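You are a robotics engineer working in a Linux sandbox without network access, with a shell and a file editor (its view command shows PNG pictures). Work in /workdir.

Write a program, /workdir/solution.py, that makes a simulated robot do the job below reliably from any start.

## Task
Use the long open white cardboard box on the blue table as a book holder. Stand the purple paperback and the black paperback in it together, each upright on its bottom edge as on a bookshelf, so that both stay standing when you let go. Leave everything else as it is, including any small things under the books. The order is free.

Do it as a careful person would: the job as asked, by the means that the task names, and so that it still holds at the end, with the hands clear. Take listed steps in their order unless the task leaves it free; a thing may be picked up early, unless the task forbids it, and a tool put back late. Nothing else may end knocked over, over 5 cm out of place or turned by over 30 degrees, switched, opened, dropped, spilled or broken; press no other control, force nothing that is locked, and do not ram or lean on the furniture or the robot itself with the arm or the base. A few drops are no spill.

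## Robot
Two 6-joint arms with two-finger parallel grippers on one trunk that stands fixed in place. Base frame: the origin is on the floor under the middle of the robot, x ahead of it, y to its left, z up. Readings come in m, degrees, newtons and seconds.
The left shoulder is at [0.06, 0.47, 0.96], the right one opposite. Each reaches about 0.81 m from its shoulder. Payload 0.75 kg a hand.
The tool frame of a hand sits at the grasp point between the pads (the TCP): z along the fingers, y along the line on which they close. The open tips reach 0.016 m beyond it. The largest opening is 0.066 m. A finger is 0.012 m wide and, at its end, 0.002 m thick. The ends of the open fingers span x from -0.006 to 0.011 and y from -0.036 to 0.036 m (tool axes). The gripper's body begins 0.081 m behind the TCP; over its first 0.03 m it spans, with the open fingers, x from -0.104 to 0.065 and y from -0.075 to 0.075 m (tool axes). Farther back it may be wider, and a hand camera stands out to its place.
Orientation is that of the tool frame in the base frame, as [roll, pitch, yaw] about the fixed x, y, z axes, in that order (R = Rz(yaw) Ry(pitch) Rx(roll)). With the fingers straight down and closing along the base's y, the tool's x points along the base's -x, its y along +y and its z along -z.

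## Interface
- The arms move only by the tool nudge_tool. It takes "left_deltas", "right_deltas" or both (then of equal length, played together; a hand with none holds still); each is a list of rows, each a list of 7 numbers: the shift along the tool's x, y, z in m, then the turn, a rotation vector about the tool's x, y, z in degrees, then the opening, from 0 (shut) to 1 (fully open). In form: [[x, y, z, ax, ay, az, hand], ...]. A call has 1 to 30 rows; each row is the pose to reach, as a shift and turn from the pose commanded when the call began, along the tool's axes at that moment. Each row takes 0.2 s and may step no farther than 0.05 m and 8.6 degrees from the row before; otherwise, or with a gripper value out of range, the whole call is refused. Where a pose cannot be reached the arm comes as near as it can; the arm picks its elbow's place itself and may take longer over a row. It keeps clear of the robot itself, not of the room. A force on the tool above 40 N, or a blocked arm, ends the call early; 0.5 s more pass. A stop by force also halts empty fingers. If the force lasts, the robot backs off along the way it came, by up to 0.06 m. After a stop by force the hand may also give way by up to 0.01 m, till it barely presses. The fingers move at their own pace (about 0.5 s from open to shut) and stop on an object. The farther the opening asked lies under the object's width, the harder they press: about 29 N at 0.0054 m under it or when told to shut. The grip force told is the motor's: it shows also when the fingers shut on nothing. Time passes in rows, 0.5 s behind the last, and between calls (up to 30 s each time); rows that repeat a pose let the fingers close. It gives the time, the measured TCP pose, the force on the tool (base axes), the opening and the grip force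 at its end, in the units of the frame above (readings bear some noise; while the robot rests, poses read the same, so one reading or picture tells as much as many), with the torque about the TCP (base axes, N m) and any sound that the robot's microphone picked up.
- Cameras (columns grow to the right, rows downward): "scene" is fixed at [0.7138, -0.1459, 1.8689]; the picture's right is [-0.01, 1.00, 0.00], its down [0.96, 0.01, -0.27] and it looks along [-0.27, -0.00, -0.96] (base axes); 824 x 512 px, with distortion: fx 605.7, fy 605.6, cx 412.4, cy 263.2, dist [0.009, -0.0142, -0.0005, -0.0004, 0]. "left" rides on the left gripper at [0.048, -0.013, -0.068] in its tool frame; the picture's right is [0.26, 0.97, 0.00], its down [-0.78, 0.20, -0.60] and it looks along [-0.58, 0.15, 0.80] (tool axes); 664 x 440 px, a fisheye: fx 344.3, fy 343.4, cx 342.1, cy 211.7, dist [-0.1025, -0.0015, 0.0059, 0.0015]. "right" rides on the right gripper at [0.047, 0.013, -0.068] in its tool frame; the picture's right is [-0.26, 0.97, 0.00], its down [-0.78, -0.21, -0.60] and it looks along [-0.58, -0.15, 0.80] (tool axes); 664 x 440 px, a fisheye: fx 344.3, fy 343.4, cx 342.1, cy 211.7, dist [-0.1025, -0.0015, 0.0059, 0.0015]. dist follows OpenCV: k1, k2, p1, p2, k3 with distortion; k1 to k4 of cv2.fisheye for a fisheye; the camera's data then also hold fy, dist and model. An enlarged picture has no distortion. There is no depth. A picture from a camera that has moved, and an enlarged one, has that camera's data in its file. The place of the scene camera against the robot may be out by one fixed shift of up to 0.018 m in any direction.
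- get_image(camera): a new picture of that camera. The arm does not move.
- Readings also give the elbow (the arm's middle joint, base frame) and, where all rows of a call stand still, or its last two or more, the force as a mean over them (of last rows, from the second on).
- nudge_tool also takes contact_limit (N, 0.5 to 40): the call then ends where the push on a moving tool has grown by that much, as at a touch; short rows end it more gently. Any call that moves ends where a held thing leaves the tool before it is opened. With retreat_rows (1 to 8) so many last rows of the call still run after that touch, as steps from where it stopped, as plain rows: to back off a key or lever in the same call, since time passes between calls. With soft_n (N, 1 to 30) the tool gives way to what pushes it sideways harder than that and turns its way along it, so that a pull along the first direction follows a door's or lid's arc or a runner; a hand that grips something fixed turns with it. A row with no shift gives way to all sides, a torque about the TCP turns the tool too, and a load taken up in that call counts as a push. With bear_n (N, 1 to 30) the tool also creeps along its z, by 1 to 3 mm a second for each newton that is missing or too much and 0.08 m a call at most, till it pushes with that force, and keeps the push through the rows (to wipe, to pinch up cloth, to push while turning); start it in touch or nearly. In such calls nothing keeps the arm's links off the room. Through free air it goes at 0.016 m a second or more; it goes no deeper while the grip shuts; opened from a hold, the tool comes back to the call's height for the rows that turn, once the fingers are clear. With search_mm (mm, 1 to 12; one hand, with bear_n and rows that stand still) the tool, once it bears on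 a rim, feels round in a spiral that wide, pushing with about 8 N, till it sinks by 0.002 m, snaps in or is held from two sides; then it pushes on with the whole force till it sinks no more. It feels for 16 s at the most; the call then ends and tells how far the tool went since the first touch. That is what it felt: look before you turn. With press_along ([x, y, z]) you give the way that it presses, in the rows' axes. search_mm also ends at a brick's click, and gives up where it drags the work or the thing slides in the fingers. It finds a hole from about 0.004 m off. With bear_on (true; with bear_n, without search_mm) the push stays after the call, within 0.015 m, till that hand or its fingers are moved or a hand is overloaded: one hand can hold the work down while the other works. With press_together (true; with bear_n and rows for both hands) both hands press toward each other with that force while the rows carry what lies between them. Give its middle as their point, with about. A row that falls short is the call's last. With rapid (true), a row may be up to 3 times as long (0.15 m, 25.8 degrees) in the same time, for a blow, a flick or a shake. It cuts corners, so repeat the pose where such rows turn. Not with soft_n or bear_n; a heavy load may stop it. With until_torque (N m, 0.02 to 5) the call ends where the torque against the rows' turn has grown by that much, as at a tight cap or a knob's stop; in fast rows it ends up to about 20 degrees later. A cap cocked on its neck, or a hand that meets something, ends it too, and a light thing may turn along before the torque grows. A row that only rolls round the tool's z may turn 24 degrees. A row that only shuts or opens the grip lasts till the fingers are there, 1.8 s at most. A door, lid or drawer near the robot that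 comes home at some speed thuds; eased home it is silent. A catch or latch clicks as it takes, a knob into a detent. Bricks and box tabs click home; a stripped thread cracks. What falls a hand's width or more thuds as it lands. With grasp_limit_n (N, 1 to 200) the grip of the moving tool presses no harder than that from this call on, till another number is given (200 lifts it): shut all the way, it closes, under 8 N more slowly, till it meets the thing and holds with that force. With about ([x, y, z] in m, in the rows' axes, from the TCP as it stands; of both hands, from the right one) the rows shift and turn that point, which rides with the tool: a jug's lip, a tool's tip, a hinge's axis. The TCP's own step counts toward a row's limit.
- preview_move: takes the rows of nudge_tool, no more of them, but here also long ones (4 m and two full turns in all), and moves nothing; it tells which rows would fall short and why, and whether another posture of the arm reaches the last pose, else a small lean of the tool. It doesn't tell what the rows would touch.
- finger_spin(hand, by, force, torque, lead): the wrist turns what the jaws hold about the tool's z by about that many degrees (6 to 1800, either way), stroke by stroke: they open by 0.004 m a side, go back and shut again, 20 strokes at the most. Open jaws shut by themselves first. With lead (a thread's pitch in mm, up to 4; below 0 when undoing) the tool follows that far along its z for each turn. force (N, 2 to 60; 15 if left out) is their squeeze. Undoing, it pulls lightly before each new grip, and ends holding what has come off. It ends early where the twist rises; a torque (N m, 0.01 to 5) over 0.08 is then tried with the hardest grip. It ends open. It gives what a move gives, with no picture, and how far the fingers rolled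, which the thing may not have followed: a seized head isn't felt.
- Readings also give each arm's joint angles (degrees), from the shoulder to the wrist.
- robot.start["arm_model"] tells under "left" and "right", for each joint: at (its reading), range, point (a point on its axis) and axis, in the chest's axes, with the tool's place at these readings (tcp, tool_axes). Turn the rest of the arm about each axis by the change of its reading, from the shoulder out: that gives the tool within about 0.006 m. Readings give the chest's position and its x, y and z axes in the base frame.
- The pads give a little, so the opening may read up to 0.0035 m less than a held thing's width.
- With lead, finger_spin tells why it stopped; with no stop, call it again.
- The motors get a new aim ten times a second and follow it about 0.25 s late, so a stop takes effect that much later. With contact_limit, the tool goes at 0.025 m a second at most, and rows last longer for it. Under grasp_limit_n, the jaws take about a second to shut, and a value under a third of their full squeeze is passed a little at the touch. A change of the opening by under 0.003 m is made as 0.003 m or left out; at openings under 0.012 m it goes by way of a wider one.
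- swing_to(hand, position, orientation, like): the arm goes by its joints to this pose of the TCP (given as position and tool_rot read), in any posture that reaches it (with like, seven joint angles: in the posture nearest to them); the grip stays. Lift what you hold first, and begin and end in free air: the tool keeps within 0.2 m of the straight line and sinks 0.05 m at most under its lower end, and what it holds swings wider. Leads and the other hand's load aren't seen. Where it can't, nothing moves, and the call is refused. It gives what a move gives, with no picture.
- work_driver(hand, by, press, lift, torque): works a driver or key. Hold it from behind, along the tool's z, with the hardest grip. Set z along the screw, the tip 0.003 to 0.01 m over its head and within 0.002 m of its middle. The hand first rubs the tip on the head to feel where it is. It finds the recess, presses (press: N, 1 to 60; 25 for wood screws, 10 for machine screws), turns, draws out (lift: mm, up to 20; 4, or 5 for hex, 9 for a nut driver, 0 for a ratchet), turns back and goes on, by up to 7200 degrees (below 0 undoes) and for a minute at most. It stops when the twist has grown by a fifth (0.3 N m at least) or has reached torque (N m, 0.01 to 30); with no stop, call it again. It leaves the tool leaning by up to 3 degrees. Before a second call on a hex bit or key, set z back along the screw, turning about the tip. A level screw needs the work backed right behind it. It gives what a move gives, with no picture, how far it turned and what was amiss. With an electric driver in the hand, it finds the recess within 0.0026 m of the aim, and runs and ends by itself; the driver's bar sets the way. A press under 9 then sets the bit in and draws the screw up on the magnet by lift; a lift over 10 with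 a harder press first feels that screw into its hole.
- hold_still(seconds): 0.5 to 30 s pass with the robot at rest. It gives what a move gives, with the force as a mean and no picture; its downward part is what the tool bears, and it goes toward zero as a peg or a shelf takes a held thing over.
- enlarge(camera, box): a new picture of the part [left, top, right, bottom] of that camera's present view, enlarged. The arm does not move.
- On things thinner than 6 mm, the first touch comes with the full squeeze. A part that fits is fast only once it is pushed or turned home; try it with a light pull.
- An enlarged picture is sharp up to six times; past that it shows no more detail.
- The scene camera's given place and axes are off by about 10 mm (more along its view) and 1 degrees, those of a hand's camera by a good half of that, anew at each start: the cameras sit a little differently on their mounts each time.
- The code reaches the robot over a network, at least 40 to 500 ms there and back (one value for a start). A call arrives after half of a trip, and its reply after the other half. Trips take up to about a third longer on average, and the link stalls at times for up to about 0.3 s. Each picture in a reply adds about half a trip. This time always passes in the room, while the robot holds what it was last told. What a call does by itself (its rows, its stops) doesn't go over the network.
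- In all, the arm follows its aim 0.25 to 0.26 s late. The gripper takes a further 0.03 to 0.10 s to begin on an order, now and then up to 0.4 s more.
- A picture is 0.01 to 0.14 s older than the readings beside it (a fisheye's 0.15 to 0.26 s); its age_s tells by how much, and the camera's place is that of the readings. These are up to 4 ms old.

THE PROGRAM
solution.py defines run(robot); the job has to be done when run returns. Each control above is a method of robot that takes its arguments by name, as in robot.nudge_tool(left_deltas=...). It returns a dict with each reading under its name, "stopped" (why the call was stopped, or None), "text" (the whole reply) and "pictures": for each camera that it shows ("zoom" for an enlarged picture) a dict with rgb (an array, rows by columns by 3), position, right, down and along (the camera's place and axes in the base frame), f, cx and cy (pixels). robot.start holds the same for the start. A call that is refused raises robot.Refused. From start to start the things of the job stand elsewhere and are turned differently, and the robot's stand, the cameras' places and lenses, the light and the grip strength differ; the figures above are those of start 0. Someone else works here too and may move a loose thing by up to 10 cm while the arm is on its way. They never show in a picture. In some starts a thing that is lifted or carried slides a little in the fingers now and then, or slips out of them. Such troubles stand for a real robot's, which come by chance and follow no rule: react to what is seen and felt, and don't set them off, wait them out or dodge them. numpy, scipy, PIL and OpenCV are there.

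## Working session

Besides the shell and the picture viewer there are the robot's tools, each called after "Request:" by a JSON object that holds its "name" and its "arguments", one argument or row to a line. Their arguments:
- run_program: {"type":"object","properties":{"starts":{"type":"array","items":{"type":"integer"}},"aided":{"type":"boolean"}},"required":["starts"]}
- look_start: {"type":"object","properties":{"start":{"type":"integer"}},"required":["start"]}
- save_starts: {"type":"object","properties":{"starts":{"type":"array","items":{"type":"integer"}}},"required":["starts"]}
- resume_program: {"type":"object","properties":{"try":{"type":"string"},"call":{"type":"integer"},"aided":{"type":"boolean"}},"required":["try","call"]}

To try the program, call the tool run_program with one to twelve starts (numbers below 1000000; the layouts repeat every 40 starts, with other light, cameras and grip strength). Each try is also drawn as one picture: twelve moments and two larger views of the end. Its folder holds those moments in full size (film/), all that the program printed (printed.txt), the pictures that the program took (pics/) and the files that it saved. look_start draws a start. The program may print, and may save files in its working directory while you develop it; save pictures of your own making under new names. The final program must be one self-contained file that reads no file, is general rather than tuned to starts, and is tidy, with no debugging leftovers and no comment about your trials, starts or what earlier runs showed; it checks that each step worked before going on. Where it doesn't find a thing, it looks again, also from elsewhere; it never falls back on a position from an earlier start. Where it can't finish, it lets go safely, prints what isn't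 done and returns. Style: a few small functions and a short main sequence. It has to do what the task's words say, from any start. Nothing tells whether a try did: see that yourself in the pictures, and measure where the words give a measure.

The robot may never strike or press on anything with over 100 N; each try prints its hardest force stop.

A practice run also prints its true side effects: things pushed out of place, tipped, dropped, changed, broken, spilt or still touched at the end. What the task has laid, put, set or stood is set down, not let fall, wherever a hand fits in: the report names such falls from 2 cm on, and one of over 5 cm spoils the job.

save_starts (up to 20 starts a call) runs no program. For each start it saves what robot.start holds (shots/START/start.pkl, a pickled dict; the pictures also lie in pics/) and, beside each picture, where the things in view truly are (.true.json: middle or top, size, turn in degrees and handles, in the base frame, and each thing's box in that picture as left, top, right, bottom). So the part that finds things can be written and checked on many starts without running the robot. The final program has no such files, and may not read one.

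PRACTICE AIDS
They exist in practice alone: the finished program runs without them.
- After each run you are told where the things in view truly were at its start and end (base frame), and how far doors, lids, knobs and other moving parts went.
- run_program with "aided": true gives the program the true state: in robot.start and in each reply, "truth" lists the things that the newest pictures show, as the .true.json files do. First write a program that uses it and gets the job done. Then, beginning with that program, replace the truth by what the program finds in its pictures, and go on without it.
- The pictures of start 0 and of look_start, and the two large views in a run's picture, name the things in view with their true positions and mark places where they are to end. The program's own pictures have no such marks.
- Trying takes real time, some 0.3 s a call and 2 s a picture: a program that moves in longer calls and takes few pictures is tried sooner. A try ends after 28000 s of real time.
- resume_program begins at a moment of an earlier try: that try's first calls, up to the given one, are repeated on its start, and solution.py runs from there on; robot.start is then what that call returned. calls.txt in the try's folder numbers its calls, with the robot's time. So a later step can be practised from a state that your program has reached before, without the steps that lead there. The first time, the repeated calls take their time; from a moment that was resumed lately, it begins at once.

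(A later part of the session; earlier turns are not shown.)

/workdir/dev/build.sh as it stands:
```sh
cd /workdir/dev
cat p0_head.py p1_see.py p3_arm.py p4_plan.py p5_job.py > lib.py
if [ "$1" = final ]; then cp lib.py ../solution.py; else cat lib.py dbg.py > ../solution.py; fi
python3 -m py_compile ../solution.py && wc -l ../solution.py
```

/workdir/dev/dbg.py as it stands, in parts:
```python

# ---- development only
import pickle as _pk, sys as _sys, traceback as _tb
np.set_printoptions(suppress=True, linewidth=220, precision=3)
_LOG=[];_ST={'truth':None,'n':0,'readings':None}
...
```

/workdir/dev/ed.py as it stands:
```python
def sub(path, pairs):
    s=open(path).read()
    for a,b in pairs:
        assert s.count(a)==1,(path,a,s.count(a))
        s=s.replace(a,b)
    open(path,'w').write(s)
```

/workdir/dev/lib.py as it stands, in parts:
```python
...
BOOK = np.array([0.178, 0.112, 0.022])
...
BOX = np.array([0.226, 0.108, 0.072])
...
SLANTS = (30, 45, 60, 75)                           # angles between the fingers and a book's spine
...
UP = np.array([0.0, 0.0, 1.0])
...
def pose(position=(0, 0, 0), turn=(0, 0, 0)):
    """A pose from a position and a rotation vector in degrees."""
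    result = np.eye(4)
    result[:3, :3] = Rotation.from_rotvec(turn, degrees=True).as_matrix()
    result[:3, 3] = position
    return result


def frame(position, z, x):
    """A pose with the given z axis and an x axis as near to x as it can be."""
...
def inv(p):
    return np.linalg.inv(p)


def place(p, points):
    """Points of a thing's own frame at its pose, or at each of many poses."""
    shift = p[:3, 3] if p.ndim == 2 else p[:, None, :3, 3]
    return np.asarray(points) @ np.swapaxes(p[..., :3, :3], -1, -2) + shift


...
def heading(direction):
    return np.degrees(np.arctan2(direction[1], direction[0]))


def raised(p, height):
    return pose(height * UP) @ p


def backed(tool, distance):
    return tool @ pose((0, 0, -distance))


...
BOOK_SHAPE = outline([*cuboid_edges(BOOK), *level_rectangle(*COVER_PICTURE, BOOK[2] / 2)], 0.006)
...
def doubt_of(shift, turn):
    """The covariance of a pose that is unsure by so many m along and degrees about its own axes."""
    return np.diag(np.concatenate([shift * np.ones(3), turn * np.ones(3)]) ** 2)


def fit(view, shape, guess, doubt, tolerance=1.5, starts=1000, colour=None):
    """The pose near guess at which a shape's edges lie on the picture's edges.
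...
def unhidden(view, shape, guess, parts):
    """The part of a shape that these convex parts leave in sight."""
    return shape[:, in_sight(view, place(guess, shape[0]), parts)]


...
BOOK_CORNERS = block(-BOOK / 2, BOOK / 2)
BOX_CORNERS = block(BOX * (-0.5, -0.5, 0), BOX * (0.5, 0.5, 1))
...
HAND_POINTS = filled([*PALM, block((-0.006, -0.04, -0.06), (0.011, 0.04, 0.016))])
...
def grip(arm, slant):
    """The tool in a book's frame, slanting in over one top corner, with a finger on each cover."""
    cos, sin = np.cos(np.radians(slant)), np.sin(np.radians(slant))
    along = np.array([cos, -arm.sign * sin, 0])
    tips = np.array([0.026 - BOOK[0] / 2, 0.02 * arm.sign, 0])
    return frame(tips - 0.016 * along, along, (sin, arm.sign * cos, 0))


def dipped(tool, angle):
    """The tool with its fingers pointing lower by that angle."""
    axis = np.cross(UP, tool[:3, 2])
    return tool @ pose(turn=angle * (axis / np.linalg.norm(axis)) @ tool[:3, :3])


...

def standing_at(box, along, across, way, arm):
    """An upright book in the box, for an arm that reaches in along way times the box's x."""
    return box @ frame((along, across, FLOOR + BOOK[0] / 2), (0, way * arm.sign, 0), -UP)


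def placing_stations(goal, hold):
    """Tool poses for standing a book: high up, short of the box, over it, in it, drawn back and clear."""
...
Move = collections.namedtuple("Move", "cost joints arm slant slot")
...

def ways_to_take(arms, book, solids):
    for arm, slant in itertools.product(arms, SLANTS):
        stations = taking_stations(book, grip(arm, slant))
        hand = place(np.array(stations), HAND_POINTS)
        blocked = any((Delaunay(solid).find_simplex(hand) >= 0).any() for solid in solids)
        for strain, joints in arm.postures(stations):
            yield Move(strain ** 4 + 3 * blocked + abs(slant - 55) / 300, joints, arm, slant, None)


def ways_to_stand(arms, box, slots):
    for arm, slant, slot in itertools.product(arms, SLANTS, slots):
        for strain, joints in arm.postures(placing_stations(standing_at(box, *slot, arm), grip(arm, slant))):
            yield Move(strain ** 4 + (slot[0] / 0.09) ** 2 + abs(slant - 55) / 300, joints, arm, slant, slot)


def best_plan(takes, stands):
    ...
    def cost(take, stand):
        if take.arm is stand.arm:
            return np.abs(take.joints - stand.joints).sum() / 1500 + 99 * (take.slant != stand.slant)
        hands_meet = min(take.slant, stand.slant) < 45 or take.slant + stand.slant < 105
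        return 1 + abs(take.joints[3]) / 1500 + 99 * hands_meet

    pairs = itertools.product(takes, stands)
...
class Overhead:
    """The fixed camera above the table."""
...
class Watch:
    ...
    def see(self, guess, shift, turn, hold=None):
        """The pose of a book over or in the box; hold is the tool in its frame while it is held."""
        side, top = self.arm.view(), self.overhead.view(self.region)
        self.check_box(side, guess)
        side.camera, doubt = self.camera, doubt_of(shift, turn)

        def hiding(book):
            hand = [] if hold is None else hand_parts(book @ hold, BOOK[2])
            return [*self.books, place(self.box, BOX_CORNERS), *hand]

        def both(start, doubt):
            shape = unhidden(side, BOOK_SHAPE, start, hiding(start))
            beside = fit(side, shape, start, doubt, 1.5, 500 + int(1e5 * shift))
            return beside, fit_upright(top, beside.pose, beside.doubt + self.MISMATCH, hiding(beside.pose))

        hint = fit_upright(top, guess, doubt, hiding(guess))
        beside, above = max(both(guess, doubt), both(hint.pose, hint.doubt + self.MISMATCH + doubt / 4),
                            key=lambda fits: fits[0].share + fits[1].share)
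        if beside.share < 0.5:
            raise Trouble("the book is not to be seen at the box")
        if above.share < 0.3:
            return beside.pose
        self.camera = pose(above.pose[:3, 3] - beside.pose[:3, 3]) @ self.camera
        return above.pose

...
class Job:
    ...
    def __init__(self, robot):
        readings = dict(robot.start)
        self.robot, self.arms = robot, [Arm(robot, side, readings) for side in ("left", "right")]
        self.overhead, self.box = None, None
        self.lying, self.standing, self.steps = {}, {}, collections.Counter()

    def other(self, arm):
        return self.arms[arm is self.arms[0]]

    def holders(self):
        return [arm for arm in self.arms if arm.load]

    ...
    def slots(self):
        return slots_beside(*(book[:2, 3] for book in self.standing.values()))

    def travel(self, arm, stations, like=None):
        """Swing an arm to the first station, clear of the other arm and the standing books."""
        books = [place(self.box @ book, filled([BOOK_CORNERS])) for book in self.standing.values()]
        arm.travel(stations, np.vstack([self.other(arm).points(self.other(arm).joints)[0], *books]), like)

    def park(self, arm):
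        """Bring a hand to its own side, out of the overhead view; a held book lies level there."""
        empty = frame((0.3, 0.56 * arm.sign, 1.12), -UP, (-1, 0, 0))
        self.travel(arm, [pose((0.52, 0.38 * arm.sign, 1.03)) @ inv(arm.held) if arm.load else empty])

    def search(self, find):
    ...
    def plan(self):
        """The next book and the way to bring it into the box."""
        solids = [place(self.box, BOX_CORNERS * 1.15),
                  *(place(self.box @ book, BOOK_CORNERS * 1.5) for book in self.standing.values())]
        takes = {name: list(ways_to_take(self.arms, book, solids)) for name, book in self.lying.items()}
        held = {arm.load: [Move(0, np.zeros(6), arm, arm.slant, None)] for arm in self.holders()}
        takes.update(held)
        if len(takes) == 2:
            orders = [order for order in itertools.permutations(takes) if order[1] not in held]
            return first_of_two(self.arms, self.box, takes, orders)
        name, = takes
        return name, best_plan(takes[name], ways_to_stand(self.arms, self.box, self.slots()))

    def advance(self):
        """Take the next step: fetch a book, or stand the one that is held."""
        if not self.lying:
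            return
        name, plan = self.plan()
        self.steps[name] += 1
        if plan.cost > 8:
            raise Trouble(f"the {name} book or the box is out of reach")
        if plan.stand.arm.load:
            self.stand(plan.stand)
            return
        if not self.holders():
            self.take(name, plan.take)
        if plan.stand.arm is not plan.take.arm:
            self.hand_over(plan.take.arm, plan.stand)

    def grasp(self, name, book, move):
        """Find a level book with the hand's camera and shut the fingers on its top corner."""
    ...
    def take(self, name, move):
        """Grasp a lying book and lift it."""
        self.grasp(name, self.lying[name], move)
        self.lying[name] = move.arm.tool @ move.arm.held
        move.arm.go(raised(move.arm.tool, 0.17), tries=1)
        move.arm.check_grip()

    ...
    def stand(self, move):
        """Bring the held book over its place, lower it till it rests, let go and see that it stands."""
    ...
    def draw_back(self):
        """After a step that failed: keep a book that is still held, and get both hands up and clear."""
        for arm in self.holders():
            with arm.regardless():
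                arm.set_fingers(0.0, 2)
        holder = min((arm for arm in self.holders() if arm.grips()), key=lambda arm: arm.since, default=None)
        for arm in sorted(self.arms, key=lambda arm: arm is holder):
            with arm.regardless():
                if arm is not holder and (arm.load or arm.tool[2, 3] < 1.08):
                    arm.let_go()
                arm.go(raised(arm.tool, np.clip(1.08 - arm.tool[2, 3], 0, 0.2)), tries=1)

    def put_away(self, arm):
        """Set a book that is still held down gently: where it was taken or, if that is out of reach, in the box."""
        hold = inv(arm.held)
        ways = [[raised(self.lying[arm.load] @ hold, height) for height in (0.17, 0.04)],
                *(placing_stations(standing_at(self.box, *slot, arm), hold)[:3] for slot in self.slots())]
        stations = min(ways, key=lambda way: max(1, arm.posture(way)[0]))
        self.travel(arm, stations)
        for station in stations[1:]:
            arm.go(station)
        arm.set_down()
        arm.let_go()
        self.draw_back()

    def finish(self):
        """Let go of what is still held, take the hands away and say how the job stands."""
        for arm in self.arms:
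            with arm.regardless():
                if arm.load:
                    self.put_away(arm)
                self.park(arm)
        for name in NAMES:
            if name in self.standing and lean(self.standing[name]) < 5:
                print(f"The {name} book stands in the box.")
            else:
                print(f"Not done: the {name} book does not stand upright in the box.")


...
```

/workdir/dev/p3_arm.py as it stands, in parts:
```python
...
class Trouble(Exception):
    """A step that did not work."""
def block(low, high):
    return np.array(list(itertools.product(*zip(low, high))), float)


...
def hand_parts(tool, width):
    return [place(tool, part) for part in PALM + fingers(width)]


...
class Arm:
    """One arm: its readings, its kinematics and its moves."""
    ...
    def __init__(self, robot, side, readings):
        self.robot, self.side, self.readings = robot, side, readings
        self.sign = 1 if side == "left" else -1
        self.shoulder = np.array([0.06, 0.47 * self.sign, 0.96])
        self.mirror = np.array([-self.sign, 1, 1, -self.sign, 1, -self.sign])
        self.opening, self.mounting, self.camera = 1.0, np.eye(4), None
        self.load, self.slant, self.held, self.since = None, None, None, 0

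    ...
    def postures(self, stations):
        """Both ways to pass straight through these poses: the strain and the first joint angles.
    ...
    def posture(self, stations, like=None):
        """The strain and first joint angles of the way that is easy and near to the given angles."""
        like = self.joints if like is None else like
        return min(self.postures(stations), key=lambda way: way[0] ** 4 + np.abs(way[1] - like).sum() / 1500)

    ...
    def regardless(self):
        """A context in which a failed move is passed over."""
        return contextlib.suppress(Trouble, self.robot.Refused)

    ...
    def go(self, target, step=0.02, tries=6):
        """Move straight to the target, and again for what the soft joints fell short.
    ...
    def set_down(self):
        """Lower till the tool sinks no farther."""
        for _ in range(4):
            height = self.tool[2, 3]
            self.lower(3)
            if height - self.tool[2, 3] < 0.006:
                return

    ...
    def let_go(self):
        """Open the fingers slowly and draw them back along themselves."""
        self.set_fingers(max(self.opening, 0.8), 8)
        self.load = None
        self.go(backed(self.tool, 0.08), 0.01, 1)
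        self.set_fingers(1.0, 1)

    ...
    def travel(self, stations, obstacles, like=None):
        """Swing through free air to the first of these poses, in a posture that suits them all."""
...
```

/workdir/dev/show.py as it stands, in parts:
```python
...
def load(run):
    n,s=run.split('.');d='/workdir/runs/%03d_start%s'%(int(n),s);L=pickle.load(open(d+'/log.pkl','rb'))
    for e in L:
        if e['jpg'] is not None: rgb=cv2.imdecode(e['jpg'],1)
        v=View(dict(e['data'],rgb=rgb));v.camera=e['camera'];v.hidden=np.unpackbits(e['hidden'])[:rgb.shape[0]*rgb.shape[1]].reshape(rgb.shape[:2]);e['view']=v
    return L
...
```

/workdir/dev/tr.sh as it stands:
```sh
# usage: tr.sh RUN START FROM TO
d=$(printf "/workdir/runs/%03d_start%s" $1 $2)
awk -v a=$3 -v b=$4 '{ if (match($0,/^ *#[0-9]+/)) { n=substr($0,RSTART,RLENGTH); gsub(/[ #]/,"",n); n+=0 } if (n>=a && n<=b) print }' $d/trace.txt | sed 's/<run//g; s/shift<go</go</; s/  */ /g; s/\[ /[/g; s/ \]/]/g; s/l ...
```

View /workdir/view/a.png

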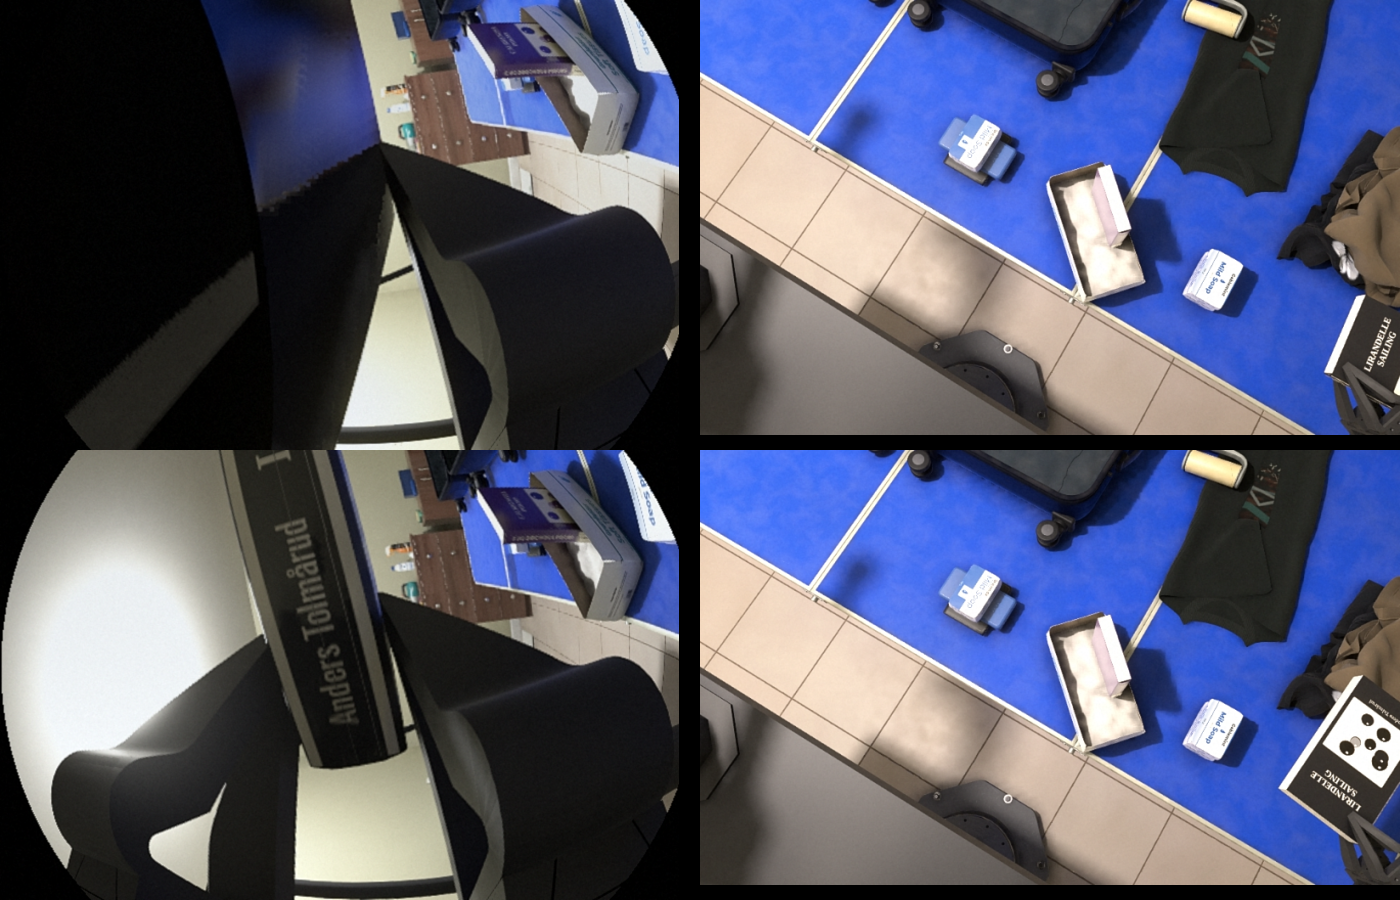

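```bash
cd /workdir/dev; python3 - <<'EOF'
from ed import sub
sub('p4_plan.py',[
('''def standing_at(box,''','''def carrying(arm, position):
    """The tool's pose at which the held book lies level at about that place."""
    return pose(position) @ grip(arm, np.clip(arm.slant, min(SLANTS), max(SLANTS)))


def laying_stations(book, hold):
    """Tool poses for laying a book down: high over its place, just over it, and drawn back."""
    tool = dipped(book @ hold, 5)
    return [raised(tool, 0.17), raised(tool, 0.04), backed(tool, 0.08)]


def standing_at(box,'''),
('''    for arm, slant, slot in itertools.product(arms, SLANTS, slots):
        for strain, joints in arm.postures(placing_stations(standing_at(box, *slot, arm), grip(arm, slant))):
            yield Move(strain ** 4 + (slot[0] / 0.09) ** 2 + abs(slant - 55) / 300, joints, arm, slant, slot)
''','''    for arm, slot in itertools.product(arms, slots):
        for slant in sorted({*SLANTS, min(arm.slant, 90)}):
            for strain, joints in arm.postures(placing_stations(standing_at(box, *slot, arm), grip(arm, slant))):
                yield Move(strain ** 4 + (slot[0] / 0.09) ** 2 + abs(slant - 55) / 300, joints, arm, slant, slot)
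'''),
('''        hands_meet = min(take.slant, stand.slant) < 45 or take.slant + stand.slant < 105
        return 1 + abs(take.joints[3]) / 1500 + 99 * hands_meet
''','''        hands_fit = 45 <= take.slant <= 120 and 45 <= stand.slant and take.slant + stand.slant >= 105
        return 1 + abs(take.joints[3]) / 1500 + 99 * (not hands_fit)
''')])
sub('p3_arm.py',[
('''self.load, self.slant, self.held, self.since = None, None, None, 0''','''self.load, self.slant, self.held, self.since = None, SLANTS[0], None, 0'''),
('''        self.load = None
        self.go(backed''','''        self.load, self.slant = None, SLANTS[0]
        self.go(backed''')])
sub('p5_job.py',[
('''        if beside.share < 0.5:
            raise Trouble("the book is not to be seen at the box")
''','''        if beside.share < (0.5 if above.share > 0.25 else 0.62):
            raise Trouble("the book is not to be seen at the box")
'''),
('''        self.lying, self.standing, self.steps = {}, {}, collections.Counter()
''','''        self.lying, self.standing, self.stacks, self.steps = {}, {}, {}, collections.Counter()
'''),
('''        self.travel(arm, [pose((0.52, 0.38 * arm.sign, 1.03)) @ inv(arm.held) if arm.load else empty])
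''','''        self.travel(arm, [carrying(arm, (0.52, 0.38 * arm.sign, 1.03)) if arm.load else empty])
'''),
('''        if plan.cost > 8:
            raise''','''        if plan.cost > 8:
            for arm in self.holders():
                self.lay_down(arm)
            raise'''),
('''        self.lying[name] = move.arm.tool @ move.arm.held
''','''        self.stacks[name] = (move.arm.tool @ move.arm.held)[:3, 3]
'''),
('''                arm.go(raised(arm.tool, np.clip(1.08 - arm.tool[2, 3], 0, 0.2)), tries=1)
''','''                arm.go(raised(arm.tool, np.clip(1.08 - arm.tool[2, 3], 0, 0.2)), tries=1)
        if holder:
            with holder.regardless():
                self.check_hold(holder)

    def check_hold(self, arm):
        """Show a held book to the overhead camera, and allow for how far it has turned between the pads."""
        self.park(self.other(arm))
        self.travel(arm, [carrying(arm, (0.55, 0.05 * arm.sign, 1.03))])
        view = self.overhead.view(place(arm.tool, block((-0.17, 0, -0.17), (0.17, 0, 0.17))))
        hand, doubt = hand_parts(arm.tool, arm.width), doubt_of(0.015, 4)
        guesses = [arm.tool @ inv(grip(arm, slant)) for slant in range(-30, 180, 15)]
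        book = max((fit(view, unhidden(view, BOOK_SHAPE, guess, hand), guess, doubt, 1.5, 300) for guess in guesses),
                   key=lambda found: found.share)
        slant = -arm.sign * heading(arm.tool[:3, 2] @ book.pose[:3, :3])
        if book.share > 0.5 and abs(slant - arm.slant) > 8:
            arm.slant = slant
        arm.held = inv(grip(arm, arm.slant))
'''),
('''    def put_away(self, arm):
        """Set a book that is still held down gently: where it was taken or, if that is out of reach, in the box."""
        hold = inv(arm.held)
        ways = [[raised(self.lying[arm.load] @ hold, height) for height in (0.17, 0.04)],
                *(placing_stations(standing_at(self.box, *slot, arm), hold)[:3] for slot in self.slots())]
        stations = min(ways, key=lambda way: max(1, arm.posture(way)[0]))
        self.travel(arm, stations)
        for station in stations[1:]:
            arm.go(station)
        arm.set_down()
        arm.let_go()
        self.draw_back()
''','''    def lay_down(self, arm):
        """Lay a held book gently where a book was taken from or, if that is out of reach, across the empty box."""
        places = [self.stacks[name] for name in (arm.load, *self.standing)]
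        if not self.standing:
            places.append(self.box[:3, 3] + (BOX[2] + BOOK[2] / 2) * UP)
        ways = [laying_stations(pose(spot, (0, 0, angle)), grip(arm, arm.slant))
                for spot in places for angle in sorted(range(-120, 121, 15), key=abs)]
        stations = min(ways, key=lambda way: max(1, arm.posture(way)[0]))
        self.travel(arm, stations)
        arm.go(stations[1])
        arm.set_down()
        arm.let_go()
        arm.go(raised(arm.tool, 0.17), tries=1)
'''),
('''                    self.put_away(arm)
''','''                    self.lay_down(arm)
'''),
])
EOF
sh build.sh; cat > t_lay.py <<'EOF'
from lib import *
class R: Refused=Exception
for side in('left','right'):
  a=Arm(R,side,{side+'_joint angles':np.zeros(7)})
  print(side,'present',[ (s,round(a.posture([(t:=pose((0.55,0,1.03))@grip(a,s)),backed(t,0.08)])[0],2)) for s in range(0,180,15)])
  for s in (30,45,60,75):
    a.slant=s;print(' carry',s,round(a.posture([carrying(a,(0.55,0.05*a.sign,1.03))])[0],2),round(a.posture([carrying(a,(0.52,0.38*a.sign,1.03))])[0],2))
a=Arm(R,'right',{'right_joint angles':np.zeros(7)})
for spot in [(0.5,-0.3),(0.6,-0.19),(0.5,-0.19),(0.6,-0.29),(0.5,0.2),(0.55,0.25),(0.6,0.3),(0.55,0),(0.6,0.1)]:
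    row=[]
    for s in (0,30,60,75,105,135,160):
        ways=[(ang,laying_stations(pose((*spot,0.8),(0,0,ang)),grip(a,s))) for ang in sorted(range(-120,121,15),key=abs)]
        ang,w=min(ways,key=lambda w:max(1,a.posture(w[1])[0]));row.append('%d:%d/%.1f'%(s,ang,a.posture(w)[0]))
    print(spot,*row)
EOF
python3 t_lay.py
```

```text
1281 ../solution.py
left present [(0, np.float64(0.05)), (15, np.float64(0.08)), (30, np.float64(0.12)), (45, np.float64(0.1)), (60, np.float64(0.12)), (75, np.float64(0.1)), (90, np.float64(0.07)), (105, np.float64(0.36)), (120, np.float64(1.77)), (135, np.float64(1.77)), (150, np.float64(1.77)), (165, np.float64(1.81))]
 carry 30 0 0
 carry 45 0 0
 carry 60 0 0.22
 carry 75 0 0
right present [(0, np.float64(0.05)), (15, np.float64(0.08)), (30, np.float64(0.12)), (45, np.float64(0.1)), (60, np.float64(0.12)), (75, np.float64(0.1)), (90, np.float64(0.07)), (105, np.float64(0.36)), (120, np.float64(1.77)), (135, np.float64(1.77)), (150, np.float64(1.77)), (165, np.float64(1.81))]
 carry 30 0 0
 carry 45 0 0
 carry 60 0 0.22
 carry 75 0 0
(0.5, -0.3) 0:0/0.2 30:0/0.6 60:0/0.3 75:0/0.4 105:0/0.7 135:-30/0.7 160:-45/1.0
(0.6, -0.19) 0:0/0.1 30:0/0.3 60:0/0.1 75:0/0.4 105:-15/0.7 135:-45/0.8 160:-75/0.8
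(0.5, -0.19) 0:0/0.1 30:-15/0.1 60:0/0.4 75:0/0.2 105:0/0.6 135:-30/0.6 160:-45/1.0
(0.6, -0.29) 0:0/0.4 30:0/0.6 60:0/0.2 75:0/0.4 105:-15/0.8 135:-45/0.8 160:-75/0.8
(0.5, 0.2) 0:45/0.9 30:15/0.9 60:0/1.0 75:0/1.1 105:-30/1.4 135:45/2.1 160:120/2.1
(0.55, 0.25) 0:45/1.9 30:30/1.8 60:-120/2.0 75:105/2.1 105:75/2.1 135:45/2.1 160:120/2.0
(0.6, 0.3) 0:-60/2.0 30:-105/2.0 60:-120/2.0 75:105/2.0 105:75/2.0 135:45/2.0 160:120/2.0
(0.55, 0) 0:0/0.7 30:0/0.2 60:0/0.2 75:0/0.3 105:-15/0.6 135:-45/0.8 160:-75/0.9
(0.6, 0.1) 0:30/0.8 30:0/0.9 60:0/0.8 75:-15/0.9 105:-45/1.2 135:-75/1.8 160:120/2.1
```

```bash
cd /workdir/dev; python3 - <<'EOF'
from ed import sub
sub('p4_plan.py',[
('''    """Tool poses for laying a book down: high over its place, just over it, and drawn back."""
    tool = dipped(book @ hold, 5)
    return [raised(tool, 0.17), raised(tool, 0.04), backed(tool, 0.08)]
''','''    """Tool poses for laying a book down: high over its place, just over it, on it, and drawn back."""
    tool = dipped(book @ hold, 5)
    return [raised(tool, 0.17), raised(tool, 0.04), tool, backed(tool, 0.08)]
'''),
('''def ways_to_take(arms, book, solids):
''','''def blocked(stations, solids):
    """Whether the hand meets one of these convex solids at any of the stations."""
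    hand = place(np.array(stations), HAND_POINTS)
    return any((Delaunay(solid).find_simplex(hand) >= 0).any() for solid in solids)


def ways_to_take(arms, book, solids):
'''),
('''        hand = place(np.array(stations), HAND_POINTS)
        blocked = any((Delaunay(solid).find_simplex(hand) >= 0).any() for solid in solids)
        for strain, joints in arm.postures(stations):
            yield Move(strain ** 4 + 3 * blocked + abs(slant - 55) / 300, joints, arm, slant, None)
''','''        cost = 3 * blocked(stations, solids) + abs(slant - 55) / 300
        for strain, joints in arm.postures(stations):
            yield Move(strain ** 4 + cost, joints, arm, slant, None)
'''),
('take.slant <= 120','take.slant <= 110')])
sub('p5_job.py',[
('''        solids = [place(self.box, BOX_CORNERS * 1.15),
                  *(place(self.box @ book, BOOK_CORNERS * 1.5) for book in self.standing.values())]
        takes = {name: list(ways_to_take(self.arms, book, solids)) for''','''        takes = {name: list(ways_to_take(self.arms, book, self.solids())) for'''),
('''    def travel(self, arm, stations, like=None):
''','''    def solids(self):
        """The box and the books in it, with a margin round them."""
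        books = [place(self.box @ book, BOOK_CORNERS * 1.5) for book in self.standing.values()]
        return [place(self.box, BOX_CORNERS * 1.15), *books]

    def travel(self, arm, stations, like=None):
'''),
('''key=lambda way: max(1, arm.posture(way)[0]))''','''key=lambda way: max(1, arm.posture(way)[0]) + 0.5 * blocked(way, self.solids()))'''),
])
EOF
sh build.sh; grep -E "SURVEY|fing|set_fingers<grasp<take|SEEN #(7|8|9)" ../runs/020_start115/trace.txt | head -14 | cut -c1-220
cat > mk_resume.py <<'EOF'
import sys,pickle
from lib import *
from show import load
# mountings from the logged finger fits
L=load('20.115');M={}
for e,side in zip([e for e in L if e['kind']=='fing'],('left','right')):
    cam=e['camera'];M[side]=(inv(cam)@e['guess']@inv(e['pose'])@cam,);M[side]+=(inv(e['guess'])@cam@M[side][0],)
    print(side,e['data']['position'],e['share'])
open('tmp_res.py','w').write('''

_M=%r
_J=Job
def Job(robot):
    job=_J(robot)
    for a in job.arms: a.mounting,a.camera=map(np.array,_M[a.side])
    r=job.arms[1];r.load,r.slant='black',75;r.held=inv(grip(r,75));r.opening=0.0
    job.overhead=Overhead(robot);job.overhead.correction[2,3]+=%s
    job.box=pose((0.511,-0.077,0.72),(0,0,47.7))
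    job.standing={'purple':frame((0.02,-0.03,0.088),(0,1,0),-UP)}
    job.lying={'black':pose((0.519,0.185,0.811))}
    job.stacks={'purple':np.array(%s),'black':np.array([0.55,0.2,0.8])}
    job.draw_back()
    return job
'''%({k:[m.tolist() for m in v] for k,v in M.items()},0.0,sys.argv[1]))
EOF
sed -n 1,200p ../runs/020_start115/trace.txt | grep -E "fit see_close" | head -6 | cut -c1-150
```

```text
1289 ../solution.py
      fit calibrate<survey fing share 0.93 n146 at [0.302 0.559 1.108] h-179.8 lean(y,z) [ 1.4 -0.3] step [ 3. -2.  6.] [ 0.1  0.1 -0.2]
      fit calibrate<survey fing share 0.89 n146 at [ 0.304 -0.564  1.114] h179.8 lean(y,z) [1.3 0.2] step [ 0. -3.  1.] [-0.   0.   0.2]
SURVEY box [ 0.51  -0.077  0.72 ] 48 {'purple': (array([ 0.541, -0.292,  0.796]), -8), 'black': (array([0.539, 0.201, 0.801]), -4)} {}
   #32 t42 r set_fingers<grasp<take<advance p[ 0.457 -0.287  0.793] q[ -1  48 116 -79 -76 -75] F[ 7  0 -7] w0.0218  
SURVEY box [ 0.511 -0.077  0.72 ] 48 {'purple': (array([ 0.524, -0.253,  0.784]), -1), 'black': (array([0.539, 0.201, 0.801]), -4)} {}
SEEN #70 at [ 19. -23. 205.] lean [0.3 0.2] 
SEEN #73 at [ 20. -32. 145.] lean [0.4 1.5] 
SEEN #78 at [ 18. -24. 141.] lean [-0.1 -0.3] 
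SEEN #83 at [ 19. -29.  89.] lean [0.6 0.2] 
   #84 t125 r set_fingers<let_go<stand<advance p[ 0.508 -0.074  0.868] q[ 36  36 105 -29 -35  14] F[-4 -3  5] w0.0526  
   #86 t128 r set_fingers<let_go<stand<advance p[ 0.463 -0.134  0.881] q[ 32  26 122 -30 -41  12] F[ 7  7 -9] w0.0657  
SEEN #89 at [ 20. -30.  88.] lean [ 0.5 -0.2] 
SURVEY box [ 0.511 -0.077  0.72 ] 48 {'black': (array([0.539, 0.201, 0.806]), -4)} {'purple': array([ 0.02 , -0.03 ,  0.088])}
   #118 t172 l set_fingers<grasp<take<advance p[0.454 0.229 0.812] q[ 10  48 119 -61 -81 -81] F[-7 -1  8] w0.0218  
      fit see_close<grasp book share 0.90 n256 at [ 0.52  -0.288  0.764] h-2.4 lean(y,z) [-1.4 -6.7] step [-21.   0. -32.] [-6.8  1.1  5.7]
      fit see_close<grasp book share 0.88 n256 at [ 0.513 -0.263  0.767] h-0.8 lean(y,z) [-1.9 -4.6] step [-9. 24.  6.] [2.1 0.3 1.6]
      fit see_close<grasp book share 0.93 n256 at [ 0.516 -0.253  0.776] h-1.2 lean(y,z) [-1.5 -5. ] step [ 3. 10. 10.] [-0.4 -0.4 -0.5]
      fit see_close<grasp book share 0.91 n256 at [ 0.523 -0.252  0.781] h-0.6 lean(y,z) [-1.4 -4.8] step [ 7. -0.  5.] [ 0.2 -0.2  0.6]
      fit see_close<grasp book share 0.82 n256 at [ 0.524 -0.255  0.781] h-0.3 lean(y,z) [-1.1 -4.6] step [ 1. -3.  0.] [ 0.2 -0.3  0.3]
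      fit see_close<grasp book share 0.93 n312 at [0.506 0.193 0.793] h-10.2 lean(y,z) [0.3 2. ] step [-33. -11. -13.] [ 2.  -0.4 -5.9]
```

```bash
cd /workdir/dev; python3 - <<'EOF'
from ed import sub
sub('p5_job.py',[
('''        self.grasp(name, self.lying[name], move)
        self.stacks[name] = (move.arm.tool @ move.arm.held)[:3, 3]
''','''        self.stacks[name] = self.lying[name][:3, 3]
        self.grasp(name, self.lying[name], move)
'''),
('''    def check_hold(self, arm):
''','''    def see_held(self, arm, slants):
        """The fit of a level book, held at about one of these slants, in the overhead view."""
        view = self.overhead.view(place(arm.tool, block((-0.17, 0, -0.17), (0.17, 0, 0.17))))
        hand, doubt = hand_parts(arm.tool, arm.width), doubt_of(0.02, 4)
        guesses = [arm.tool @ inv(grip(arm, slant)) for slant in slants]
        return max((fit(view, unhidden(view, BOOK_SHAPE, guess, hand), guess, doubt, 1.5, 600) for guess in guesses),
                   key=lambda book: book.share)

    def check_hold(self, arm):
'''),
('''        view = self.overhead.view(place(arm.tool, block((-0.17, 0, -0.17), (0.17, 0, 0.17))))
        hand, doubt = hand_parts(arm.tool, arm.width), doubt_of(0.015, 4)
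        guesses = [arm.tool @ inv(grip(arm, slant)) for slant in range(-30, 180, 15)]
        book = max((fit(view, unhidden(view, BOOK_SHAPE, guess, hand), guess, doubt, 1.5, 300) for guess in guesses),
                   key=lambda found: found.share)
''','''        book = self.see_held(arm, range(-30, 190, 15))
'''),
('''        ways = [laying_stations(pose(spot, (0, 0, angle)), grip(arm, arm.slant))
                for spot in places for angle in sorted(range(-120, 121, 15), key=abs)]
        stations = min(ways, key=lambda way: max(1, arm.posture(way)[0]) + 0.5 * blocked(way, self.solids()))
        self.travel(arm, stations)
        arm.go(stations[1])
        arm.set_down()
''','''        ways = [(spot, laying_stations(pose(spot, (0, 0, angle)), grip(arm, arm.slant)))
                for spot in places for angle in sorted(range(-120, 121, 15), key=abs)]
        spot, stations = min(ways, key=lambda way: max(1, arm.posture(way[1])[0]) + blocked(way[1], self.solids()) / 2)
        self.travel(arm, stations)
        arm.go(stations[1])
        book = self.see_held(arm, [arm.slant])
        if book.share > 0.5:
            arm.go(pose((spot - book.pose[:3, 3]) * (1, 1, 0)) @ arm.tool)
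        arm.set_down()
'''),
])
EOF
sh build.sh; python3 mk_resume.py "[0.541,-0.292,0.796]"; cat lib.py tmp_res.py dbg.py > ../solution.py; python3 - <<'EOF'
s=open('/workdir/solution.py').read()
a=s.index('\n\n_M={');b=s.index('\n\n# ---- development only')
open('/workdir/solution.py','w').write(s[:a]+s[b:]+s[a:b])
EOF
python3 -m py_compile ../solution.py; tail -20 ../solution.py | cut -c1-150
```

```text
1296 ../solution.py
left [0.2594 0.5481 1.1833] 0.9291919098145648
right [ 0.2584 -0.5488  1.1846] 0.8944060196328325
    out=_ST['out']=_sys.stdout;_sys.stdout=f=open('trace.txt','w')
    try: _run(_Spy(robot))
    except Exception as e: _tb.print_exc(file=f);print(repr(e)[:200],'<'.join(x.name for x in _tb.extract_tb(e.__traceback__)[::-1]),file=out)
    f.close();print(*open('trace.txt').read().split('\n')[-3:-1],file=out);_sys.stdout=out
    _pk.dump(_LOG,open('log.pkl','wb'))


_M={'left': [[[0.9999917131704477, -0.004011867466156192, -0.0006917440762004938, 0.0010208230724616518], [0.004013667848810723, 0.9999885097491964, 0
_J=Job
def Job(robot):
    job=_J(robot)
    for a in job.arms: a.mounting,a.camera=map(np.array,_M[a.side])
    r=job.arms[1];r.load,r.slant='black',75;r.held=inv(grip(r,75));r.opening=0.0
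    job.overhead=Overhead(robot);job.overhead.correction[2,3]+=0.0
    job.box=pose((0.511,-0.077,0.72),(0,0,47.7))
    job.standing={'purple':frame((0.02,-0.03,0.088),(0,1,0),-UP)}
    job.lying={'black':pose((0.519,0.185,0.811))}
    job.stacks={'purple':np.array([0.541,-0.292,0.796]),'black':np.array([0.55,0.2,0.8])}
    job.draw_back()
    return job
```

Request:
{"name": "resume_program", "arguments": {
  "try": "runs/020_start115",
  "call": 193
}}

```text
start 115: the program ran to its end; ended at 512 s after 152 calls; force stops 0; side effects: soap box was pushed out of place; picture: runs/023_start115/film.png
truly, at the start (base frame, m): paperback middle [0.551, -0.288, 0.799], turned 88.0 degrees; tissue box middle [0.519, -0.074, 0.756], turned -132.0 degrees; paperback middle [0.55, 0.207, 0.799], turned 88.0 degrees; soap box middle [0.55, 0.2, 0.771], turned 180.0 degrees; power bank middle [0.55, 0.2, 0.746], turned -180.0 degrees; wallet middle [0.55, 0.2, 0.729], turned 180.0 degrees; soap box middle [0.55, -0.3, 0.737], turned 180.0 degrees
truly, at the end (base frame, m): paperback middle [0.553, -0.079, 0.812], turned -43.0 degrees; tissue box middle [0.519, -0.074, 0.756], turned -132.0 degrees; paperback middle [0.638, -0.198, 0.731], turned 40.0 degrees
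truly, parts that move: back left wheel turns from 0 (shut) to 360 (open) degrees: -0 at the start, -0 to -0 on the way, -0 at the end; back left castor turns from 0 (shut) to 360 (open) degrees: 2.2 at the start, 2.2 to 2.2 on the way, 2.2 at the end
TROUBLE #1 None 
TROUBLE #24 the black book or the box is out of reach advance
TROUBLE #44 the black book lies too low to get a finger under it see_close<grasp<take<advance
TROUBLE #63 the black book lies too low to get a finger under it see_close<grasp<take<advance
TROUBLE #82 the black book lies too low to get a finger under it see_close<grasp<take<advance
TROUBLE #101 the black book lies too low to get a finger under it see_close<grasp<take<advance
TROUBLE #120 the black book lies too low to get a finger under it see_close<grasp<take<advance
TROUBLE #139 the black book lies too low to get a finger under it see_close<grasp<take<advance
The purple book stands in the box. Not done: the black book does not stand upright in the box.
```

```bash
cd /workdir/dev; sh tr.sh 23 115 0 45 200
```

```text
#1 scene 
TROUBLE #1 None
#2 scene 
 #3 t274 r set_fingers<draw_back<_d<Job p[0.449 -0.413 1.023] q[-22 17 116 84 95 139] F[-10 3 0] w0.0223 ['stops so far: 1']
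 #4 t275 l go<draw_back<_d p[0.304 0.561 1.113] q[-20 -17 98 0 101 -21] F[10 3 4] w0.0659 ['stops so far: 1']
 #5 t276 r go<draw_back<_d p[0.453 -0.415 1.066] q[-22 12 112 85 96 149] F[-1 2 -11] w0.0223 ['stops so far: 1']
 #6 t278 r swing<travel<travel<check_hold p[0.503 -0.261 1.045] q[2 19 108 101 77 142] F[-16 -2 -1] w0.0223 ['stops so far: 1']
 #7 t279 r swing<travel<travel<check_hold p[0.48 -0.088 1.017] q[27 25 104 118 58 135] F[-14 -8 0] w0.0223 ['stops so far: 1']
#8 scene 
 fit <genexpr><see_held 0.35 n240 at [0.418 -0.008 1.019] h94.2 lean [0.5 -0.3] step [16. 27. 1.] [-2.4 -1. -11.1]
 fit <genexpr><see_held 0.42 n242 at [0.422 -0.011 1.037] h90.4 lean [0.1 -3.4] step [-2. 42. 19.] [-5.3 -0.9 0.1]
 fit <genexpr><see_held 0.32 n244 at [0.423 -0.015 1.024] h85.4 lean [-0.3 -2.2] step [-23. 54. 6.] [-4. -1.1 10.]
 fit <genexpr><see_held 0.29 n239 at [0.472 -0.083 1.037] h54.8 lean [0.6 5.5] step [-79. -14. 20.] [4.3 -2.6 -5.4]
 fit <genexpr><see_held 0.41 n236 at [0.476 -0.085 0.986] h47.5 lean [0.7 2.3] step [-77. -24. -31.] [1.6 -2.6 2.2]
 fit <genexpr><see_held 0.15 n235 at [0.533 -0.035 1.021] h39.9 lean [-0.7 -1.3] step [-3. -12. 7.] [-1.7 -1.4 9.6]
 fit <genexpr><see_held 0.08 n236 at [0.529 -0.07 1.012] h17.4 lean [-1.6 0.2] step [-19. -29. -3.] [0.4 -0.4 2.1]
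 fit <genexpr><see_held 0.29 n236 at [0.462 -0.044 1.013] h0.3 lean [3.3 -0.] step [-85. 8. -3.] [0.8 -5.2 -0.]
 fit <genexpr><see_held 0.08 n241 at [0.552 -0.075 1.019] h-11.1 lean [-1.8 -0.9] step [3. -5. 5.] [0.3 0.1 3.6]
 fit <genexpr><see_held 0.24 n239 at [0.509 -0.097 1.004] h-39.5 lean [-2.1 -0.2] step [-28. -29. -12.] [1.8 1.1 -9.7]
 fit <genexpr><see_held 0.35 n226 at [0.507 -0.099 1.006] h-42.8 lean [2.1 -0.2] step [-27. -23. -10.] [1.7 -2.8 1.8]
 fit <genexpr><see_held 0.22 n208 at [0.519 -0.109 1.003] h-51.6 lean [0.1 -5.7] step [-13. -8. -12.] [-3.6 -0.9 8.]
 fit <genexpr><see_held 0.38 n195 at [0.541 -0.157 1.009] h-86.5 lean [-2.3 -1.] step [34. 13. -6.] [1.2 2.9 -11.8]
 fit <genexpr><see_held 0.78 n177 at [0.546 -0.188 1.004] h-88.2 lean [0.7 -5.8] step [53. 41. -12.] [-3.9 0.1 1.5]
 fit <genexpr><see_held 0.18 n180 at [0.467 -0.129 1.011] h-106.1 lean [2. -1.5] step [-4. -22. -6.] [0.1 -0.7 -1.5]
 #9 t284 r swing<travel<travel<park p[0.508 -0.258 1.003] q[3 24 109 102 76 137] F[17 3 -9] w0.0223 ['stops so far: 1']
 #10 t286 r swing<travel<travel<park p[0.457 -0.415 1.014] q[-22 19 115 85 95 138] F[15 -4 -10] w0.0223 ['stops so far: 1']
#11 scene 
#12 scene 
 fit fit_upright<check_standing 0.76 n142 at [0.545 -0.083 0.807] h-133.9 lean [-0.1 0.1] step [1. 1. 0.] [1.5 -0.1 -0.1]
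SURVEY box [0.51 -0.078 0.72] 48 {'black': (array([0.519, 0.185, 0.811]), 0)} {'purple': array([0.02 , -0.03 , 0.088])}
PLAN black right 163.5557948430752 right 30 [-0.015 0.02 1.] 99.26
 #13 t290 r swing<travel<travel<lay_down p[0.494 -0.264 0.957] q[2 40 86 79 96 145] F[-19 0 2] w0.0223 ['stops so far: 1']
 #14 t292 r go<lay_down<advance p[0.496 -0.263 0.838] q[2 56 82 78 95 131] F[-17 -2 6] w0.0223 ['stops so far: 1']
#15 scene 
 fit <genexpr><see_held 0.79 n182 at [0.584 -0.322 0.856] h-60.5 lean [5.8 0.3] step [49. 21. 11.] [1.5 -1.3 -0.9]
 #16 t294 r go<lay_down<advance p[0.454 -0.232 0.822] q[6 54 92 80 91 125] F[15 1 -15] w0.0223 ['stops so far: 1']
 #17 t295 r go<lay_down<advance p[0.454 -0.232 0.839] q[6 51 94 80 91 125] F[16 2 -15] w0.0223 ['stops so far: 1']
 #18 t298 r lower<set_down<lay_down<advance p[0.456 -0.232 0.823] q[6 54 92 80 90 123] F[-16 -3 6] w0.0223 ['stops so far: 1']
 #19 t302 r lower<set_down<lay_down<advance p[0.457 -0.232 0.814] q[6 56 91 80 90 122] F[-14 -3 12] w0.0223 ['stops so far: 1']
 #20 t306 r lower<set_down<lay_down<advance p[0.457 -0.232 0.814] q[6 56 91 80 90 122] F[-10 -2 8] w0.0223 ['stops so far: 1']
 #21 t309 r set_fingers<let_go<lay_down<advance p[0.461 -0.231 0.825] q[6 55 90 81 91 121] F[-13 -2 20] w0.0503 ['stops so far: 1']
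 #22 t311 r go<let_go<lay_down p[0.477 -0.303 0.826] q[-3 56 86 74 97 122] F[-14 5 14] w0.0521 ['stops so far: 1']
 #23 t312 r set_fingers<let_go<lay_down<advance p[0.478 -0.304 0.831] q[-3 56 86 74 97 123] F[-11 2 18] w0.0631 ['stops so far: 1']
 #24 t315 r go<lay_down<advance p[0.479 -0.306 0.973] q[-4 36 90 76 101 141] F[-3 1 -8] w0.0659 ['stops so far: 1']
Trouble: the black book or the box is out of reach.
TROUBLE #24 the black book or the box is out of reach
#25 scene 
 #26 t316 l go<draw_back<_d p[0.301 0.56 1.115] q[-20 -18 98 0 101 -21] F[3 1 0] w0.0659 ['stops so far: 1']
 #27 t318 r set_fingers<let_go<draw_back<_d p[0.48 -0.306 0.975] q[-4 36 90 76 101 141] F[0 1 -7] w0.0659 ['stops so far: 1']
 #28 t320 r go<let_go<draw_back p[0.498 -0.383 0.995] q[-12 39 80 72 110 144] F[-19 6 2] w0.0659 ['stops so far: 1']
 #29 t322 r set_fingers<let_go<draw_back<_d p[0.499 -0.383 0.995] q[-12 39 80 72 110 144] F[-17 5 2] w0.0659 ['stops so far: 1']
 #30 t323 r go<draw_back<_d p[0.501 -0.384 1.063] q[-12 34 75 77 113 157] F[-3 2 -8] w0.0659 ['stops so far: 1']
 #31 t324 r swing<travel<travel<park p[0.476 -0.399 1.056] q[-14 28 79 64 111 127] F[20 -6 0] w0.0659 ['stops so far: 1']
 #32 t326 r swing<travel<travel<park p[0.445 -0.421 1.063] q[-15 19 82 51 109 98] F[19 -5 3] w0.0659 ['stops so far: 1']
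 #33 t327 r swing<travel<travel<park p[0.414 -0.45 1.072] q[-16 10 86 38 107 68] F[18 -5 5] w0.0659 ['stops so far: 1']
 #34 t328 r swing<travel<travel<park p[0.38 -0.484 1.082] q[-18 1 90 26 105 39] F[15 -4 6] w0.0659 ['stops so far: 1']
 #35 t329 r swing<travel<travel<park p[0.344 -0.522 1.096] q[-19 -8 94 13 103 9] F[13 -4 8] w0.0659 ['stops so far: 1']
 #36 t330 r swing<travel<travel<park p[0.303 -0.56 1.115] q[-20 -17 97 0 101 -21] F[11 -3 10] w0.0659 ['stops so far: 1']
#37 scene 
#38 scene 
 fit fit_upright<check_standing 0.77 n142 at [0.546 -0.083 0.808] h-133.9 lean [-0.1 0.1] step [0. 1. 0.] [1.6 -0.1 -0.1]
#39 scene 
SURVEY box [0.511 -0.077 0.72] 48 {'black': (array([0.624, -0.201, 0.746]), -20)} {'purple': array([0.02 , -0.03 , 0.088])}
PLAN black right 75 right 75 [-0.015 0.02 1.] 0.96
 #40 t337 r swing<travel<travel<grasp p[0.415 -0.63 1.062] q[-15 -6 100 -20 70 -23] F[2 0 7] w0.0659 ['stops so far: 1']
 #41 t338 r swing<travel<travel<grasp p[0.533 -0.627 1.023] q[-9 5 103 -40 38 -26] F[3 0 7] w0.0659 ['stops so far: 1']
 #42 t340 r swing<travel<travel<grasp p[0.616 -0.523 0.961] q[-4 16 106 -62 6 -27] F[2 0 3] w0.0659 ['stops so far: 1']
 #43 t341 r swing<travel<travel<grasp p[0.591 -0.364 0.868] q[2 27 109 -81 -26 -31] F[2 0 4] w0.0659 ['stops so far: 1']
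#44 right 
 fit see_close<grasp 0.80 n312 at [0.609 -0.189 0.701] h-14.1 lean [1.4 -6.1] step [-18. 7. -45.] [-6. -1.7 5.4]
Trouble: the black book lies too low to get a finger under it.
TROUBLE #44 the black book lies too low to get a finger under it
#45 scene 
```

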